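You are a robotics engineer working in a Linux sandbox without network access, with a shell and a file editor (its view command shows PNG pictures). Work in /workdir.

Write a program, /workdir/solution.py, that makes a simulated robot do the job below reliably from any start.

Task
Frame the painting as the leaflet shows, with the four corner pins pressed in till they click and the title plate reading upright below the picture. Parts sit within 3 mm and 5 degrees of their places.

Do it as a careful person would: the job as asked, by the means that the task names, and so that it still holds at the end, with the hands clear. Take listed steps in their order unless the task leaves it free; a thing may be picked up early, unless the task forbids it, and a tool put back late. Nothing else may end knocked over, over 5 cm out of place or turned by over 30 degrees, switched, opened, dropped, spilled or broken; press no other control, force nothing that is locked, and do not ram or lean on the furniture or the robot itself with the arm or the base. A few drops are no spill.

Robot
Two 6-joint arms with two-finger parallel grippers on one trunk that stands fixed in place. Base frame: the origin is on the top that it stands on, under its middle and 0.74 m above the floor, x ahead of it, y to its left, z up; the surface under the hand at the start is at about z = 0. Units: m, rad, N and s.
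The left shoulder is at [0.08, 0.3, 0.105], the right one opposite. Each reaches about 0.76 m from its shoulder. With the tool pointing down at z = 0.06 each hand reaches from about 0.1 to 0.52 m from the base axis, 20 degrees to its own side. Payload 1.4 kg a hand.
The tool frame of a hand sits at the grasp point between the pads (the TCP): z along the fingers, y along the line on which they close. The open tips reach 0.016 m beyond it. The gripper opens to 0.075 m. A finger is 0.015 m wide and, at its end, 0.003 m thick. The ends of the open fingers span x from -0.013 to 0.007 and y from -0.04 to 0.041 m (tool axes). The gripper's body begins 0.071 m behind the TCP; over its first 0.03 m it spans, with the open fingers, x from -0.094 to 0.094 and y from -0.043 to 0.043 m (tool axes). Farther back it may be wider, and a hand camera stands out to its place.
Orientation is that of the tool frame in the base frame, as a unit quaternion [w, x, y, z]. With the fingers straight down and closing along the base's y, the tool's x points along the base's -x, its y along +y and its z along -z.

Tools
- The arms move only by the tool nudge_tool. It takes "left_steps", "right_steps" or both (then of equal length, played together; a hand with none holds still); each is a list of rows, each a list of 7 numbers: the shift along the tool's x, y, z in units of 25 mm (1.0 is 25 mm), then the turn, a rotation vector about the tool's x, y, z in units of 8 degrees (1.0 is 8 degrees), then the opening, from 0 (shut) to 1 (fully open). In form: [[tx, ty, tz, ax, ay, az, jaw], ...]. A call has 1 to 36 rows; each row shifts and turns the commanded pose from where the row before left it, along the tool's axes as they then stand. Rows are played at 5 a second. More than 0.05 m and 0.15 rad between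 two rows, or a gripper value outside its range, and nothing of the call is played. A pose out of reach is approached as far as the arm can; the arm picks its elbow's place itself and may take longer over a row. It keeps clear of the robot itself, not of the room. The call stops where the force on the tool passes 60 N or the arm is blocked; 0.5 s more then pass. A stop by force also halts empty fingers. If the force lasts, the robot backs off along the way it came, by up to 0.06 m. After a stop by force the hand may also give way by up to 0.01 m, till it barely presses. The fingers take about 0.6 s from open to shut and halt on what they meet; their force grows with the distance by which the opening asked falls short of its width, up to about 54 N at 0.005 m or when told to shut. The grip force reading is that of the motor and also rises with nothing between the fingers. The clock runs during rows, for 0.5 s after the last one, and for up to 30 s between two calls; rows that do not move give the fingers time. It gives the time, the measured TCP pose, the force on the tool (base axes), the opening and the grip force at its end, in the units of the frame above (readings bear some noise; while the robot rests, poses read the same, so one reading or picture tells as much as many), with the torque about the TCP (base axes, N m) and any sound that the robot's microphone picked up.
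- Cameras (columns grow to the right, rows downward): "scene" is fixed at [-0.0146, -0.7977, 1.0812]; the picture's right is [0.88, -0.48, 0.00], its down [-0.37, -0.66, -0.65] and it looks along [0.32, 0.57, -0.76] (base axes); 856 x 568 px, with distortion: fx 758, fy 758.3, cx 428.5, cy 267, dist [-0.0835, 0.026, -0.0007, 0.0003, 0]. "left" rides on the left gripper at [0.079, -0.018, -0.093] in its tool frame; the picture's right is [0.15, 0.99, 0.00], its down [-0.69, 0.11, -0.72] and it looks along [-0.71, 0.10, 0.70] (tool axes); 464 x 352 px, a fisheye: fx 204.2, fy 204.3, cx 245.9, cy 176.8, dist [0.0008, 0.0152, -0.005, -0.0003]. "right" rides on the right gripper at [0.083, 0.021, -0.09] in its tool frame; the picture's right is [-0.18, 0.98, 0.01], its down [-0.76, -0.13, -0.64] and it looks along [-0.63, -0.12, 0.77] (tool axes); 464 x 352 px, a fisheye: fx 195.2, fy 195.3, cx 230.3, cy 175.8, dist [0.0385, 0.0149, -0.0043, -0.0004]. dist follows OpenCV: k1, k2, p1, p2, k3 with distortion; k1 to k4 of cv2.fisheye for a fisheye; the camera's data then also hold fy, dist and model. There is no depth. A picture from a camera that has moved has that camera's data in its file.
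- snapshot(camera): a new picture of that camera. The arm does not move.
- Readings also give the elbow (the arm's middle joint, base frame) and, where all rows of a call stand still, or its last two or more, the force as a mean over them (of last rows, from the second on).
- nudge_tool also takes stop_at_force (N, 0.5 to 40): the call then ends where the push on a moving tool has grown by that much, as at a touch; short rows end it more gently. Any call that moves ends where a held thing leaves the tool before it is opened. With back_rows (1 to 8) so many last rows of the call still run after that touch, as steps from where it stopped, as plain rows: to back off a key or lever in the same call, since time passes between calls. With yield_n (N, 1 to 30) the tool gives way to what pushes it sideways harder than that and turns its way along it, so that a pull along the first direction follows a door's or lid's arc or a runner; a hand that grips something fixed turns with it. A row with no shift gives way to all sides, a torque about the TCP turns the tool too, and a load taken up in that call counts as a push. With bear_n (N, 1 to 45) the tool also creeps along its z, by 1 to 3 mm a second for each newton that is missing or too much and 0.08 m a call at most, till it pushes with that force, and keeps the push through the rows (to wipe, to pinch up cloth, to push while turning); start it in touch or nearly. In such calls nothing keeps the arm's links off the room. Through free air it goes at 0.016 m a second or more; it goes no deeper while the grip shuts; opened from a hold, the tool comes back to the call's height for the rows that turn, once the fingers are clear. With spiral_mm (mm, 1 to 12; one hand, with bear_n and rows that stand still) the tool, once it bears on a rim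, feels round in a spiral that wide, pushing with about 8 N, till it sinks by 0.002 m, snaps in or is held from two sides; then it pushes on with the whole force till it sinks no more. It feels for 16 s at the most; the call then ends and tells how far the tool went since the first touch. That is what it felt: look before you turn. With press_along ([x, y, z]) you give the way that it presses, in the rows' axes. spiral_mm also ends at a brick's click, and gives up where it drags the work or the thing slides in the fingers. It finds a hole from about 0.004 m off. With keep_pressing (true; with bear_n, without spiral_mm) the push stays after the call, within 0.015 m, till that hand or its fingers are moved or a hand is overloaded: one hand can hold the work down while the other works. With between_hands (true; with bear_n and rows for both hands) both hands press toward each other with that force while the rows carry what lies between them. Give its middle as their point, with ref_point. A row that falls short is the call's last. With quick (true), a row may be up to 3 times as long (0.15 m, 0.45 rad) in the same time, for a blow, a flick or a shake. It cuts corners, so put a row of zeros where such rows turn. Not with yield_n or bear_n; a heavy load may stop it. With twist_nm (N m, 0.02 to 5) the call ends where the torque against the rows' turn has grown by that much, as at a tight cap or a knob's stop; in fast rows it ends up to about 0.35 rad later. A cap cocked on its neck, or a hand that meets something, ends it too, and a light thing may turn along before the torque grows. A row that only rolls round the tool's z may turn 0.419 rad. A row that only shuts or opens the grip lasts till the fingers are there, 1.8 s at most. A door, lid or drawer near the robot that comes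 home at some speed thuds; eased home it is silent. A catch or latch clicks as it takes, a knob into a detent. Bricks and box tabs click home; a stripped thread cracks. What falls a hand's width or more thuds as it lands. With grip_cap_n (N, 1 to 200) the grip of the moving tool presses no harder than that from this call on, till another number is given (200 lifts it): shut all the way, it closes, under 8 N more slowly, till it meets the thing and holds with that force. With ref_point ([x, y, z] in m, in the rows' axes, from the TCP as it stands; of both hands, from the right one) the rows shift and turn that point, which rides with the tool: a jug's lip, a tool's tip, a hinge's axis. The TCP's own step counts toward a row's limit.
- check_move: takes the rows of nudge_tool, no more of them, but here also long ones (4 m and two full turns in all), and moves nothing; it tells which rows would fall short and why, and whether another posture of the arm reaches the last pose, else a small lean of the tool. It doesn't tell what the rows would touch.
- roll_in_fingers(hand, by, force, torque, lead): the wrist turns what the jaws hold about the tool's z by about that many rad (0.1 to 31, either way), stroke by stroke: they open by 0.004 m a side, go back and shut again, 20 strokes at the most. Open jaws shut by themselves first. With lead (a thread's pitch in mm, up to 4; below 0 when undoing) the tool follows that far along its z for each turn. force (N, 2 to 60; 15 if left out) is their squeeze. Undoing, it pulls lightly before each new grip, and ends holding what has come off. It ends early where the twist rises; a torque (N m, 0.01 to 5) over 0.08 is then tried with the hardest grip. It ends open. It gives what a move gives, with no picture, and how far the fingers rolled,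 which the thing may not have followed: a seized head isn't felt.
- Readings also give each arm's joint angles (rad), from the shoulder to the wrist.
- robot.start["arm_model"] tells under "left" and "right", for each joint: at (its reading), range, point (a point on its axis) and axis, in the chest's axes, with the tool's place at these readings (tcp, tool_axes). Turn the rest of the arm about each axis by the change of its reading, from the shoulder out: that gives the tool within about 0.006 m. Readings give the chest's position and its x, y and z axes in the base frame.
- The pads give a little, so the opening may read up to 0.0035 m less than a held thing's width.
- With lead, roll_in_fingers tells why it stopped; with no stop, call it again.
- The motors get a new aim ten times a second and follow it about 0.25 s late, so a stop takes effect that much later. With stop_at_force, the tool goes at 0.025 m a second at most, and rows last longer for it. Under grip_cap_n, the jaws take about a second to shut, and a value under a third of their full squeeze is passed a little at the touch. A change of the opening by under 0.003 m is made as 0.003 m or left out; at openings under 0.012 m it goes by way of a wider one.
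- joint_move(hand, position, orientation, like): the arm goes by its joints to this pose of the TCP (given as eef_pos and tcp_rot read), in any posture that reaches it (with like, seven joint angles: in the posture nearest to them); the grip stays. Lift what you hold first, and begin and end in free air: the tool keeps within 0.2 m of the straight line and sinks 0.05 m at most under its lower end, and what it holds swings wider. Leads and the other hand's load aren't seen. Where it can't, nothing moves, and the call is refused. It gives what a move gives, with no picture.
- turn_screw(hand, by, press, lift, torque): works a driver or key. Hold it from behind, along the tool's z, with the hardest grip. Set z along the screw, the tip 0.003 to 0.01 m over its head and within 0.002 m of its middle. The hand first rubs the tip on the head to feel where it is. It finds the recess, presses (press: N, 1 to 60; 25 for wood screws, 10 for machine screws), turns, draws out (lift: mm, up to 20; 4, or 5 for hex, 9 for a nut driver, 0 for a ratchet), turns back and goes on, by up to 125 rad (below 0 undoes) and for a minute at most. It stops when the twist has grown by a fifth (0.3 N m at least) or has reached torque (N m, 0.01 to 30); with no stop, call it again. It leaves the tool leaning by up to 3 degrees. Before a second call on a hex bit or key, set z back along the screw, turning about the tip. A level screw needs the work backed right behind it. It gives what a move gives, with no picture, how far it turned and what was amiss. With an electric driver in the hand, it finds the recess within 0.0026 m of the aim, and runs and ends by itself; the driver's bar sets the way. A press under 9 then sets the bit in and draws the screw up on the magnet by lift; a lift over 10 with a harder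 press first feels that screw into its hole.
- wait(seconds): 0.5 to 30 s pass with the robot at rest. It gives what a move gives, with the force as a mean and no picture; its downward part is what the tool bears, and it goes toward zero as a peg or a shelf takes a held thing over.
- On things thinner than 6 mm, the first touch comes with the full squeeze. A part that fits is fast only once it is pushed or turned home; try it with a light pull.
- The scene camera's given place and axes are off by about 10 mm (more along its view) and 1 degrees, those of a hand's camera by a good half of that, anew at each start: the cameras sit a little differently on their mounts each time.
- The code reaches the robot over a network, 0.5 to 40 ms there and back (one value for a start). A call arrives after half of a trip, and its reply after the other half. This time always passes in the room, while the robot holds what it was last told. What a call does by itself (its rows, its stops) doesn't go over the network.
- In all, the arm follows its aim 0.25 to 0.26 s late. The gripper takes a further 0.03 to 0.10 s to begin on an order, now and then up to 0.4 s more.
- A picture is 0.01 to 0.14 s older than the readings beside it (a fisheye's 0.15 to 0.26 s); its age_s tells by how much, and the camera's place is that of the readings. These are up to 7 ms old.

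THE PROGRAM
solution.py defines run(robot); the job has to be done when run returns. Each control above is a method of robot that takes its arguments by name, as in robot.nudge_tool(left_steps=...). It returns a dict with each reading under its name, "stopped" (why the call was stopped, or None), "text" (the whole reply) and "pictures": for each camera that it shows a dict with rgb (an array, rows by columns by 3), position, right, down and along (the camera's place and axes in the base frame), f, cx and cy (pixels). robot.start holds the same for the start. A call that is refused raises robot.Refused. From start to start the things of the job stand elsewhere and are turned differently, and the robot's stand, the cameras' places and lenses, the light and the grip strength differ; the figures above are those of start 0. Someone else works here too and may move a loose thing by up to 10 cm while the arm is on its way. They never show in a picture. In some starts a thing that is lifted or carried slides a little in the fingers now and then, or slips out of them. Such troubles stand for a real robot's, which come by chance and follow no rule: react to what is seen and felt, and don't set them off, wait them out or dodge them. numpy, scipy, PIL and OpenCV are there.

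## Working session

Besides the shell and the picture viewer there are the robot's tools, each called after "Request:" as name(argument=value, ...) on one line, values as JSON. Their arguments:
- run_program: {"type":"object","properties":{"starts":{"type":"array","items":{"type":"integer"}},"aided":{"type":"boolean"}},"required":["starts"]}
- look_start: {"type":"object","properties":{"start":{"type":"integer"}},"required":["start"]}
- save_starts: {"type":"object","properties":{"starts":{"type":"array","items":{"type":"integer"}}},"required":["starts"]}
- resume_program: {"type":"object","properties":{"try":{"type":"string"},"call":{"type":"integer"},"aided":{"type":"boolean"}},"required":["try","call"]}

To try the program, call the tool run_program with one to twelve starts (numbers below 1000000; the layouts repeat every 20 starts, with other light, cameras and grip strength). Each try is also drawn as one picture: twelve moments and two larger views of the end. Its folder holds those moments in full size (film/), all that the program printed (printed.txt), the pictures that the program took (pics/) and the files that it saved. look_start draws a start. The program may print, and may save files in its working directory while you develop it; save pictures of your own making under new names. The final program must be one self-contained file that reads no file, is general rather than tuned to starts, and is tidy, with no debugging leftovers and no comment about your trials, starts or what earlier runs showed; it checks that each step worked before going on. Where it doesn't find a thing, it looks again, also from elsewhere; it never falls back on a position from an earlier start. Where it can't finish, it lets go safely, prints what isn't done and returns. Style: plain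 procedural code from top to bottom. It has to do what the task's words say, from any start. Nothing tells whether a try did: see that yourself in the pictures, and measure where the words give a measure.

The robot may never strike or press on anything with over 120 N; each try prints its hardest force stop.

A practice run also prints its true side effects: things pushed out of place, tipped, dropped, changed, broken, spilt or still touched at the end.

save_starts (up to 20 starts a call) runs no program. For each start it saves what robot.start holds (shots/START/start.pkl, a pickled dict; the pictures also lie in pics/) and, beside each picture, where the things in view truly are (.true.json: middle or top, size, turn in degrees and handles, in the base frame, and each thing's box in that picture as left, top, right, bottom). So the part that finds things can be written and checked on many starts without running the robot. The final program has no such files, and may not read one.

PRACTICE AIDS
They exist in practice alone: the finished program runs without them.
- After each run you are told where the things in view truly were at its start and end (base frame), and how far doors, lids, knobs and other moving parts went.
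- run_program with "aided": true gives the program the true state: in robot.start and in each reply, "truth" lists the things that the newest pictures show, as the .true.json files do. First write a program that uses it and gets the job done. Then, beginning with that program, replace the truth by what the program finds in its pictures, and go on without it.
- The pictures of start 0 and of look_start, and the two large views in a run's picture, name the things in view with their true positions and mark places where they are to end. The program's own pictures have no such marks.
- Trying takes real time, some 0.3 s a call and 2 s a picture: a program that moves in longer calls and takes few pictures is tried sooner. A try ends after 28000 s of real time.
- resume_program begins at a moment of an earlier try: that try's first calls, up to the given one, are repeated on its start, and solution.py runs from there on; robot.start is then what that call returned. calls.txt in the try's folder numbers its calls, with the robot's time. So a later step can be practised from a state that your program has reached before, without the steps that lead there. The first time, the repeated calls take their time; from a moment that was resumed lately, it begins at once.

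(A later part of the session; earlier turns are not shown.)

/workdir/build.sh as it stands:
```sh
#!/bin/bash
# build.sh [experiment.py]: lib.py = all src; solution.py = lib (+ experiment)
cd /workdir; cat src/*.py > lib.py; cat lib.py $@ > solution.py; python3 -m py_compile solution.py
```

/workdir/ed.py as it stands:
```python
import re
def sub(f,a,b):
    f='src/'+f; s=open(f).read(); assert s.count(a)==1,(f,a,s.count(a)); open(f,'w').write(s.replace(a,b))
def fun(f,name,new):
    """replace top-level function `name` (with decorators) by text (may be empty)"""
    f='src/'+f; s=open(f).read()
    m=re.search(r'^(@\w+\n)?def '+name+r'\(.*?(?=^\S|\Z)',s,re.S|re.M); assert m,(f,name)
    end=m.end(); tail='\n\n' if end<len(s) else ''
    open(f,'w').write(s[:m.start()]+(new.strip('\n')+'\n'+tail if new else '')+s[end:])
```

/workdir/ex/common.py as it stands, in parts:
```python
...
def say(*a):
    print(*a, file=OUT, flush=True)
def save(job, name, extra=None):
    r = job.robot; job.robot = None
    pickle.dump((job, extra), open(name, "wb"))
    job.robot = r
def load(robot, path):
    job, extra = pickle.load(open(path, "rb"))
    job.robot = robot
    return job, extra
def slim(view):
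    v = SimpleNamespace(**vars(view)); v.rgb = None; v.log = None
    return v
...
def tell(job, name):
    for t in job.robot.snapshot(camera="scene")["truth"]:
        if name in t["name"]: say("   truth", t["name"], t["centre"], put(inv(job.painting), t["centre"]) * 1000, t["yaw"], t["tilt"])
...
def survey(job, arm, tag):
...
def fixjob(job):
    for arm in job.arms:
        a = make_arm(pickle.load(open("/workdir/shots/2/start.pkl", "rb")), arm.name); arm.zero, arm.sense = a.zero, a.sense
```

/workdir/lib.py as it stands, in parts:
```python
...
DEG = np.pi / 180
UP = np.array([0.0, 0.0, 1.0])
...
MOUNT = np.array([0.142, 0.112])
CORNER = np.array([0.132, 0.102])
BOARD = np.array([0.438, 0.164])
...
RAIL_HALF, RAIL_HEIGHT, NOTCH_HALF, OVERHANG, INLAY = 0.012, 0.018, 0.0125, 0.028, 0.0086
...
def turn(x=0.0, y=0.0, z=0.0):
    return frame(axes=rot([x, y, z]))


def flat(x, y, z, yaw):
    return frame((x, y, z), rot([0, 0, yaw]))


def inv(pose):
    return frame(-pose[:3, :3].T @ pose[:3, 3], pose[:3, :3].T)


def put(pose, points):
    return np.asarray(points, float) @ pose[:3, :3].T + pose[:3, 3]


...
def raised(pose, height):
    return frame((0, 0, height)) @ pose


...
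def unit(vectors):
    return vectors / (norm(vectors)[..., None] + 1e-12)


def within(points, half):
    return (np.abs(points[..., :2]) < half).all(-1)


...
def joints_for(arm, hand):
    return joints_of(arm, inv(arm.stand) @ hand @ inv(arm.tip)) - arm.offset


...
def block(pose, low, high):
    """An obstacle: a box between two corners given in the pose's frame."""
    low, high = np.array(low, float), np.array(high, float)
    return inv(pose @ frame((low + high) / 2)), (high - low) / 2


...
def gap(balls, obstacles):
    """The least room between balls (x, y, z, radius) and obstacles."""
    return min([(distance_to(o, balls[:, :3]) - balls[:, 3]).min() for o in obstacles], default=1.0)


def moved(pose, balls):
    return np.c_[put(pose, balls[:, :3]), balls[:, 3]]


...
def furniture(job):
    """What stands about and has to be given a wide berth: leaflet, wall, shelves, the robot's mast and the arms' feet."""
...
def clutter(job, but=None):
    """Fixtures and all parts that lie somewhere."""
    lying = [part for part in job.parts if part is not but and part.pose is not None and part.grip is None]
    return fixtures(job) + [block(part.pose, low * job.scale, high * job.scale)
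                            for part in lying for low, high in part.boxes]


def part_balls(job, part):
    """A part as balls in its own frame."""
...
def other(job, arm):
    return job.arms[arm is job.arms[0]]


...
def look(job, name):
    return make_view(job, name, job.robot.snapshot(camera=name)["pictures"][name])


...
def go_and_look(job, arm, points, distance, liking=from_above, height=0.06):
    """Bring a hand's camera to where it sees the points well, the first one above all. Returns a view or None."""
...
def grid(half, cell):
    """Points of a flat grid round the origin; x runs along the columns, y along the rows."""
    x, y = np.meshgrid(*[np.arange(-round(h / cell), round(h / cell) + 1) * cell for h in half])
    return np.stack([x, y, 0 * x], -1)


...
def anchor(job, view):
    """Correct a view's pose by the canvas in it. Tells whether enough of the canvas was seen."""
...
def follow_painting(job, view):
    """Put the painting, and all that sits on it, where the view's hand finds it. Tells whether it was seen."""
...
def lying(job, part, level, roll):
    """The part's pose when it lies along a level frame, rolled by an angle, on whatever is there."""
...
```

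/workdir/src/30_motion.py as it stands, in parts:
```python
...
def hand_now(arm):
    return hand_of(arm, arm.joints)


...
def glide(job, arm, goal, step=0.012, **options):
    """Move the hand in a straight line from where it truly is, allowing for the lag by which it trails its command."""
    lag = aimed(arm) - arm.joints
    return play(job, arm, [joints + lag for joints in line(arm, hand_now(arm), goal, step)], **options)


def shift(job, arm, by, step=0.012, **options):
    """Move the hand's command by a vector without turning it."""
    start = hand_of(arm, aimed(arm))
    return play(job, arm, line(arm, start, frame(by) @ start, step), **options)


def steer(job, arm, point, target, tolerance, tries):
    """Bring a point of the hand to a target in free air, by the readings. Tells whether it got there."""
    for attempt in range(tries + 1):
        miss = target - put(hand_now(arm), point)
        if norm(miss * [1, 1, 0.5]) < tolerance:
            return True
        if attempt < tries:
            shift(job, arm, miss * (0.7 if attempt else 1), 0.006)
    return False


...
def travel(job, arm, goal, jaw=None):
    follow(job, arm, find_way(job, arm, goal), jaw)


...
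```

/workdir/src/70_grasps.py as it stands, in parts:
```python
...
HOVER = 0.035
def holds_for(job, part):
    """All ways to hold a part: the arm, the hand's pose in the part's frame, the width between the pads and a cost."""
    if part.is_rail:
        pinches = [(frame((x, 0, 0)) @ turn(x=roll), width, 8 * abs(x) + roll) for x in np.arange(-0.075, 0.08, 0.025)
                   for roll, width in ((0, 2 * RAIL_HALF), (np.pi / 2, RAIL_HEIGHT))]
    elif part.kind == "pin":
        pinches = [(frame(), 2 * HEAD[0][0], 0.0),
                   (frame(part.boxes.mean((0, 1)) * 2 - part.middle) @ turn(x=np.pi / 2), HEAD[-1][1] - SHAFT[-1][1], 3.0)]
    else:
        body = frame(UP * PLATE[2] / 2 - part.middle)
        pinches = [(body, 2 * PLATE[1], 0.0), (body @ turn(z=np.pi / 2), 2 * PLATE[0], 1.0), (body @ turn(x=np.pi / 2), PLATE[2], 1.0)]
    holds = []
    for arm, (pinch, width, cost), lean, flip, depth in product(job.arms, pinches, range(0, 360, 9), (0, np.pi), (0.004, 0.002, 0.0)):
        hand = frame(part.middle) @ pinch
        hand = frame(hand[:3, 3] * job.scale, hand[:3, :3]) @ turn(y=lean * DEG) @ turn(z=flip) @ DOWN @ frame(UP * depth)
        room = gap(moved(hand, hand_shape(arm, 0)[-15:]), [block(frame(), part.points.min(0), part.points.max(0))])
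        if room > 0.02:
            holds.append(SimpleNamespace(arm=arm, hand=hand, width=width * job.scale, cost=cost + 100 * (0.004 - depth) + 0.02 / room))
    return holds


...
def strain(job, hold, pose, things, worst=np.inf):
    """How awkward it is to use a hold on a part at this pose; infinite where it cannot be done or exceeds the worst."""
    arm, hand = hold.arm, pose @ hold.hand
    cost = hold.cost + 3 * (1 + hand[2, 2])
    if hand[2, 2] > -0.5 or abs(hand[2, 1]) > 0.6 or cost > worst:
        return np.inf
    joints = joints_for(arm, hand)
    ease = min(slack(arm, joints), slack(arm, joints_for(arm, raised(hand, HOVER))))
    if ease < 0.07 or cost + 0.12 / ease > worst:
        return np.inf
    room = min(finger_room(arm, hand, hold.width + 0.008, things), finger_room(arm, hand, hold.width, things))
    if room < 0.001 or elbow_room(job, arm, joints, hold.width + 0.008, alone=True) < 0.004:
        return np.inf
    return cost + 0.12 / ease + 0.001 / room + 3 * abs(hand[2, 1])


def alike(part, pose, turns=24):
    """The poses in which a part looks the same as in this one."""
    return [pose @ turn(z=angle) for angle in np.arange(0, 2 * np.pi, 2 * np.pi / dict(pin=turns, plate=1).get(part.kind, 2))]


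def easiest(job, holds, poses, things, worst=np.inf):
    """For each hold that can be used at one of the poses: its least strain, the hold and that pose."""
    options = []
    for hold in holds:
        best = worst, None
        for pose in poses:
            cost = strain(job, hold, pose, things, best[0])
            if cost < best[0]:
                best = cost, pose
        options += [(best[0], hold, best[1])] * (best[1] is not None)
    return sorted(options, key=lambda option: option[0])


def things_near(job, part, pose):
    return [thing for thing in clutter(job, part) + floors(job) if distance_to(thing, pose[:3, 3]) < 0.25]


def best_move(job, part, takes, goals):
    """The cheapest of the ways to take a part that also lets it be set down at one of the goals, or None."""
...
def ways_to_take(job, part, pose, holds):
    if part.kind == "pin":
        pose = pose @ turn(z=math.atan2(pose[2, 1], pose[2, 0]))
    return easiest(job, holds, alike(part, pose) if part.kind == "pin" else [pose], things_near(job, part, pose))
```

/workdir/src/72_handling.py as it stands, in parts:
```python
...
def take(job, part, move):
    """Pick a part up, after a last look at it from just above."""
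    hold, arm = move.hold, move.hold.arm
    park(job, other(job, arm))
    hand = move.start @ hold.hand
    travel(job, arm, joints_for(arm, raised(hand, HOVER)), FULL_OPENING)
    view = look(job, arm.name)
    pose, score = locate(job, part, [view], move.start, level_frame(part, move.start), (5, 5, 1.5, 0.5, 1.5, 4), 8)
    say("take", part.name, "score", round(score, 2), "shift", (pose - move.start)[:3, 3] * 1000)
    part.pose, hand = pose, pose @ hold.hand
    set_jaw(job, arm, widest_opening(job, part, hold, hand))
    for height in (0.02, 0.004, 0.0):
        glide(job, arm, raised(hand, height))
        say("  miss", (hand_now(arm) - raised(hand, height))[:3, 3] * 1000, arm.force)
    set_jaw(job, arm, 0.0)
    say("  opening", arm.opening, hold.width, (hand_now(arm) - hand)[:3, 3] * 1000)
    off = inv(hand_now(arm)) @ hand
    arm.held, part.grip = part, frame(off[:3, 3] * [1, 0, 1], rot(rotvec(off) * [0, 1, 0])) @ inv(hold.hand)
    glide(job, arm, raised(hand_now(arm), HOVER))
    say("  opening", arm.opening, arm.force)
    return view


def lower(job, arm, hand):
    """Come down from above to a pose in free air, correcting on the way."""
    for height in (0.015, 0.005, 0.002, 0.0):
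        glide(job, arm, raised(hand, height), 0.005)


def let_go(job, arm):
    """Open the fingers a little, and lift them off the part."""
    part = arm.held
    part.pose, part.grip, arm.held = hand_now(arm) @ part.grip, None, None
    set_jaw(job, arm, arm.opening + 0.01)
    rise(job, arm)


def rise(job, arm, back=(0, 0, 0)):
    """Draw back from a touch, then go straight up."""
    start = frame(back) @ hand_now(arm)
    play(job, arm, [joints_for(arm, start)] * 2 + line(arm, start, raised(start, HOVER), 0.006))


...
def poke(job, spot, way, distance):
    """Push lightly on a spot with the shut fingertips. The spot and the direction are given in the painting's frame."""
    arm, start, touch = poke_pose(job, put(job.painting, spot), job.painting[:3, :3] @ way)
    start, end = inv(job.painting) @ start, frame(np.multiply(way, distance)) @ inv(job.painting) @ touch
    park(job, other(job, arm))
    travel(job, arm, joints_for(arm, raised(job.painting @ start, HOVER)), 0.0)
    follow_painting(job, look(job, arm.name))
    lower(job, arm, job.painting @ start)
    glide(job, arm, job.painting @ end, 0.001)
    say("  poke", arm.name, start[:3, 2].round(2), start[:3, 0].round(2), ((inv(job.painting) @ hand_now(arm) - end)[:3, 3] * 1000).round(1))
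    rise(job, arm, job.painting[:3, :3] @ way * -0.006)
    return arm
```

View /workdir/v/a.png

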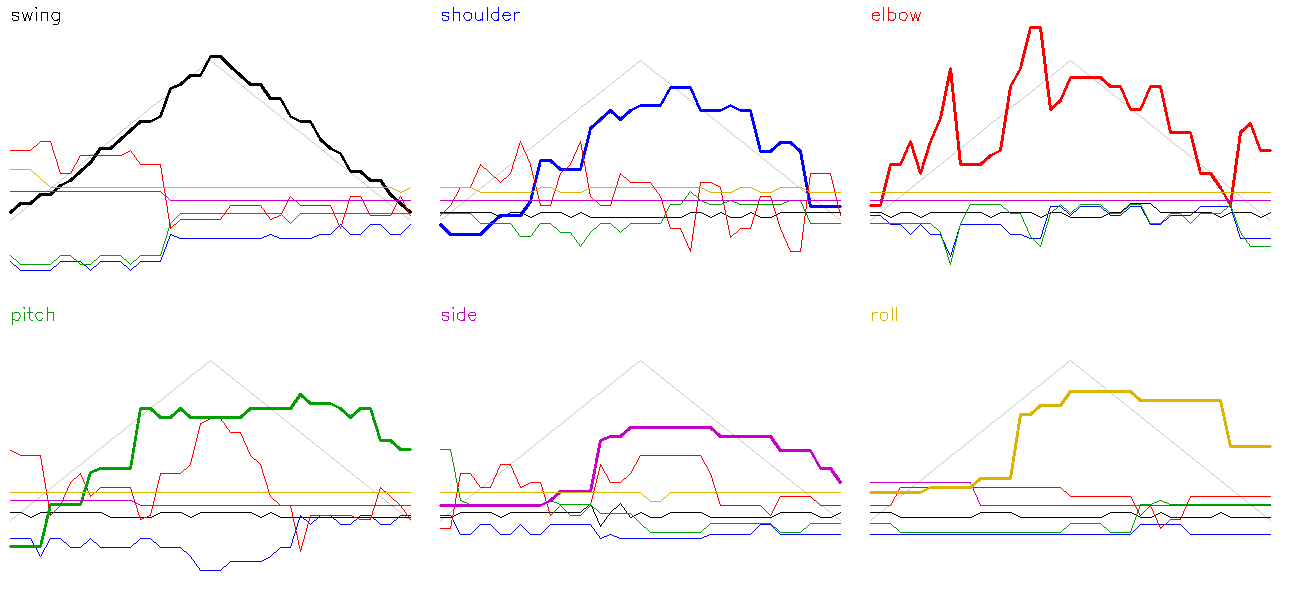

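```bash
cd /workdir
python3 - <<'E'
from ed import *
sub('30_motion.py','miss * (0.7 if attempt else 1), 0.006)','miss * (0.5 if attempt else 0.8), 0.006)')
fun('72_handling.py','lower','''
def lower(job, arm, hand, tolerance=0.0012):
    """Come down from above to a pose in free air, correcting on the way."""
    for height in (0.02, 0.008):
        glide(job, arm, raised(hand, height), 0.006)
    steer(job, arm, np.zeros(3), hand[:3, 3], tolerance, 5)
''')
sub('72_handling.py','''    for height in (0.02, 0.004, 0.0):
        glide(job, arm, raised(hand, height))
        say("  miss", (hand_now(arm) - raised(hand, height))[:3, 3] * 1000, arm.force)
''','''    lower(job, arm, hand)
''')
sub('72_handling.py','''    glide(job, arm, job.painting @ end, 0.001)
''','''    way, target = job.painting[:3, :3] @ way, put(job.painting, end[:3, 3])
    for stroke in range(7):
        short = (target - hand_now(arm)[:3, 3]) @ way
        if short > 0.0005:
            shift(job, arm, way * (min(0.7 * short + 0.0003, 0.003) if stroke else short), 0.0015)
''')
sub('72_handling.py','rise(job, arm, job.painting[:3, :3] @ way * -0.006)','rise(job, arm, way * -0.006)')
sub('72_handling.py','(5, 5, 1.5, 0.5, 1.5, 4), 8)','(5, 5, 1.5, 0.5, 1.5, 4) if part.is_rail else (6, 6, 1.5, 0.1, 5, 12), 8)')
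sub('70_grasps.py','''    if ease < 0.07 or cost + 0.12 / ease > worst:''','''    cost += 0.1 / max(ease, 0.01) + 5 * max(0, 0.9 - joints[2])
    if ease < 0.07 or cost > worst:''')
sub('70_grasps.py','return cost + 0.12 / ease + 0.001 / room','return cost + 0.002 / room')
sub('70_grasps.py','''    if part.kind == "pin":
        pose = pose @ turn(z=math.atan2(pose[2, 1], pose[2, 0]))
    return easiest(job, holds, alike(part, pose) if part.kind == "pin" else [pose], things_near(job, part, pose))
''','''    return easiest(job, holds, rolled(part, pose), things_near(job, part, pose))


def resting_places(job, part):
    """Poses, drawn at random, in which the part could lie on the board or the table well clear of everything."""
    balls, things = part_balls(job, part), clutter(job, part) + furniture(job) + [block(job.painting, *np.outer((-1, 1), np.r_[MOUNT + 0.01, 0.05]))]
    for x, y, yaw in job.dice.uniform([-0.4, -0.3, -np.pi], [0.5, 0.14, np.pi], (4000, 3)):
        level = flat(x, y, 0, yaw)
        ends = put(level, grid((np.abs(balls[:, :3]).max(), 0), 0.005)[0])
        if within(ends, BOARD * job.scale - 0.02).mean() > 0.8 or not within(ends, BOARD * job.scale + 0.025).any():
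            pose = lying(job, part, job.board @ level, job.dice.choice([-np.pi / 2, np.pi / 2]) * (part.kind == "plate"))
            if gap(moved(pose, balls), things) > 0.025 and put(job.board, ends)[:, 0].min() > 0.14:
                yield pose


def detour(job, part, takes, at_goal):
    """A move that lays the part down where it can be taken better, or None. at_goal lists the holds that suit its seat."""
    best = None
    for pose, _ in zip(resting_places(job, part), range(120)):
        onward, things = 25 + 5 * abs(pose[2, 2] - 1), things_near(job, part, pose)
        for cost, hold, _ in at_goal:
            onward = min([onward] + [cost + more for more, _, _ in easiest(job, [hold], rolled(part, pose), things, onward - cost)])
        move = best_move(job, part, takes, rolled(part, pose)) if best is None or onward < best.cost else None
        if move and (best is None or 0.6 * move.cost + onward < best.cost):
            best, best.cost = move, 0.6 * move.cost + onward
    return best
''')
sub('70_grasps.py','''def easiest(''','''def rolled(part, pose):
    """The same for a lying part, which only for a pin leaves a choice."""
    if part.kind != "pin":
        return [pose]
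    return [pose @ turn(z=math.atan2(pose[2, 1], pose[2, 0]) + angle * DEG) for angle in (0, -15, 15, -30, 30)]


def easiest(''')
sub('70_grasps.py','def alike(part, pose, turns=24):','def alike(part, pose):')
sub('70_grasps.py','dict(pin=turns, plate=1)','dict(pin=24, plate=1)')
E
cat > ex/pin1.py <<'E'

def main(robot):
    job, _ = load(robot, "/workdir/runs/025_start2/job.pkl"); s = job.scale; fixjob(job)
    part = [p for p in job.parts[2:4] if p.seat[0, 3] < 0][0]
    poke(job, put(inv(job.painting) @ part.pose, (0, -.012 * s, .004)), (-1, 0, 0), 0.0035)
    vs = survey(job, job.arms[0], "x")
    seat = flat(CORNER[0] * s, -CORNER[1] * s, RAIL_HEIGHT * s, 0); goals = alike(job.parts[5], raised(job.painting @ seat, 0.01))
    holds = holds_for(job, job.parts[5]); t = time.time()
    at_goal = easiest(job, holds, goals, things_near(job, None, goals[0])); say(len(at_goal), [round(a[0], 1) for a in at_goal[:5]], time.time() - t)
    best = None
    for part in job.parts[5:]:
        takes = ways_to_take(job, part, part.pose, holds); move = best_move(job, part, takes, goals); d = detour(job, part, takes, at_goal)
        say(len(takes), move and move.cost, d and (d.cost, d.goal[:3, 3]), time.time() - t)
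        if d and (best is None or d.cost < best[0].cost): best = d, part
    move, part = best; arm = move.hold.arm
    log = [take(job, part, move)]
    travel(job, arm, joints_for(arm, raised(move.goal @ inv(part.grip), HOVER)))
    log += [look(job, arm.name)]
    lower(job, arm, raised(move.goal, 0.001) @ inv(part.grip)); let_go(job, arm)
    tell(job, "pin"); say(part.pose[:3, 3])
    move = best_move(job, part, ways_to_take(job, part, part.pose, holds), goals); arm = move.hold.arm; say(move.cost)
    log += [take(job, part, move)]
    hand = raised(move.goal, 0.022) @ inv(part.grip)
    travel(job, arm, joints_for(arm, raised(hand, HOVER)))
    lower(job, arm, hand)
    own = look(job, arm.name); say(follow_painting(job, own), own.agree)
    hole = put(job.painting, seat[:3, 3])
    pts = np.vstack([hole + UP * np.linspace(0, .04, 20)[:, None], put(job.painting, job.spots[::25] * s)])
    ob = go_and_look(job, other(job, arm), pts, 0.13, liking=lambda eye, t: -abs(unit(eye - t)[2] - 0.55), height=0.04); say(anchor(job, ob), ob.agree)
    save(job, "job.pkl", (move, [slim(v) for v in log + [own, ob]]))
E
./build.sh ex/common.py ex/pin1.py
```

```text
(no output)
```

Request:
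resume_program(try="025_start2", call=340, aided=true)

```text
start 2: the program ran to its end; ended at 667 s after 50 calls; force stops 0; side effects: frame pin0 is still touched; picture: runs/030_start2/film.png
truly, at the start (base frame, m): drilled frame rail middle [0.421, 0.276, 0.012], turned 174.0 degrees; long frame rail middle [0.412, 0.228, 0.012], turned 170.0 degrees; short frame rail middle [0.232, -0.174, 0.012], turned -9.0 degrees; short frame rail middle [0.365, -0.277, 0.012], turned 175.0 degrees; title plate middle [0.316, 0.34, 0.011], turned -10.0 degrees; corner pin middle [0.22, -0.387, 0.011], turned 140.0 degrees; corner pin middle [0.42, -0.403, 0.011], turned -23.0 degrees; corner pin middle [0.445, -0.323, 0.011], turned 137.0 degrees; corner pin middle [0.235, -0.348, 0.011], turned 42.0 degrees; framing board middle [0.392, -0.001, 0.015], turned -96.0 degrees; mounted painting middle [0.392, -0.001, 0.009], turned -96.0 degrees; framing leaflet middle [0.66, -0.031, 0.122], turned -96.0 degrees
truly, at the end (base frame, m): drilled frame rail middle [0.308, 0.005, 0.02], turned 81.0 degrees; long frame rail middle [0.496, -0.023, 0.02], turned 81.0 degrees; short frame rail middle [0.421, 0.114, 0.024], turned -9.0 degrees; short frame rail middle [0.384, -0.13, 0.02], turned 171.0 degrees; title plate middle [0.317, 0.34, 0.011], turned -10.0 degrees; corner pin middle [0.29, -0.113, 0.058], turned -94.0 degrees; corner pin middle [0.398, -0.397, 0.011], turned -113.0 degrees; corner pin middle [0.444, -0.328, 0.011], turned -133.0 degrees; corner pin middle [0.223, -0.353, 0.011], turned 131.0 degrees; framing board middle [0.393, -0.001, 0.015], turned -96.0 degrees; mounted painting middle [0.403, -0.005, 0.009],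 turned -98.0 degrees; framing leaflet middle [0.66, -0.031, 0.122], turned -96.0 degrees
```

```bash
cd /workdir && R=$(ls -d runs/* | tail -1); cat $R/out.txt; tail -1 $R/calls.txt
```

```text
  poke left [-0.15  0.09 -0.98] [-0.85  0.49  0.17] [-0.9  3.7  0.7]
x long 0.77 [array([3.8, 0.2, 1.9]), array([ 3.8,  0.1, -0.9])]
x long 0.79 [array([ 3.3, -0.8,  0. ]), array([ 3.3, -1.5, -0.6])]
x short 0.69 [array([ 3.7, -0.8, -1. ]), array([ 4.3, -0.8, -0.7])]
x short 0.78 [array([ 0.6, -0. ,  3.8]), array([ 2.1, -0. ,  4.5])]
138 [np.float64(0.7), np.float64(0.7), np.float64(0.8), np.float64(0.8), np.float64(0.8)] 1.5210840702056885
109 None (np.float64(4.687863161719559), array([ 0.3256, -0.4821,  0.0091])) 9.352417707443237
96 3.924282364288483 (np.float64(4.873120259347613), array([ 0.3415, -0.4511,  0.0091])) 17.063156127929688
36 3.2828032275818586 (np.float64(4.87521794984621), array([ 0.4265, -0.4894,  0.0091])) 23.697514057159424
0 None None 28.73641037940979
take pin score 0.9 shift [ 0.7229 -0.9126 -0.9093]
  opening 0.0143 0.015737561628244353 [-0.9715 -0.0907  0.6801]
  opening 0.0143 [ 0.4  0.2 -1.9]
   truth corner pin [0.332, -0.479, 0.008] [476.3426   4.0678  -5.5816] -53.0 90
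   truth corner pin [0.398, -0.397, 0.011] [384.9619  56.3129  -2.5816] -113.0 90
   truth corner pin [0.444, -0.328, 0.011] [309.572   90.858   -2.5816] -133.0 90
   truth corner pin [0.223, -0.353, 0.011] [ 369.1052 -123.4357   -2.5816] 131.0 90
[ 0.326  -0.4824  0.0112]
3.2723300298045217
take pin score 0.91 shift [ 0.568  -0.898  -0.7809]
  opening 0.0143 0.015737561628244353 [0.6299 0.1043 1.8495]
  opening 0.0143 [ 0.4 -0.1 -2.6]
False 0
True 82
390 667.0 s snapshot
```

```bash
cd /workdir; ls; ls src ex; wc -l src/*; cat build.sh
```

```text
__pycache__
build.sh
crop.py
data.py
dev.py
ed.py
ex
geo.py
kin.pkl
lib.py
par.sh
pics
runs
shots
solution.py
src
start0
t1.py
t10.py
t11.py
t12.py
t13.py
t14.py
t15.py
t16.py
t17.py
t18.py
t2.py
t20.py
t21.py
t22.py
t23.py
t24.py
t25.py
t26.py
t27.py
t3.py
t4.py
t5.py
t6.py
t7.py
t8.py
t9.py
trk.py
v
vw.py
ex:
cal.py
close.py
common.py
fine.py
fing.py
pin1.py
rail1.py
rail2.py
rail3.py
rail4.py
rail5.py
ramp.py
stair.py

src:
00_head.py
10_geometry.py
20_room.py
30_motion.py
40_vision.py
50_painting.py
55_calibrate.py
58_parts.py
60_survey.py
70_grasps.py
72_handling.py
   37 src/00_head.py
  174 src/10_geometry.py
  108 src/20_room.py
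  141 src/30_motion.py
  255 src/40_vision.py
  146 src/50_painting.py
  113 src/55_calibrate.py
  135 src/58_parts.py
  126 src/60_survey.py
  116 src/70_grasps.py
   88 src/72_handling.py
 1439 total
#!/bin/bash
# build.sh [experiment.py]: lib.py = all src; solution.py = lib (+ experiment)
cd /workdir; cat src/*.py > lib.py; cat lib.py $@ > solution.py; python3 -m py_compile solution.py
```

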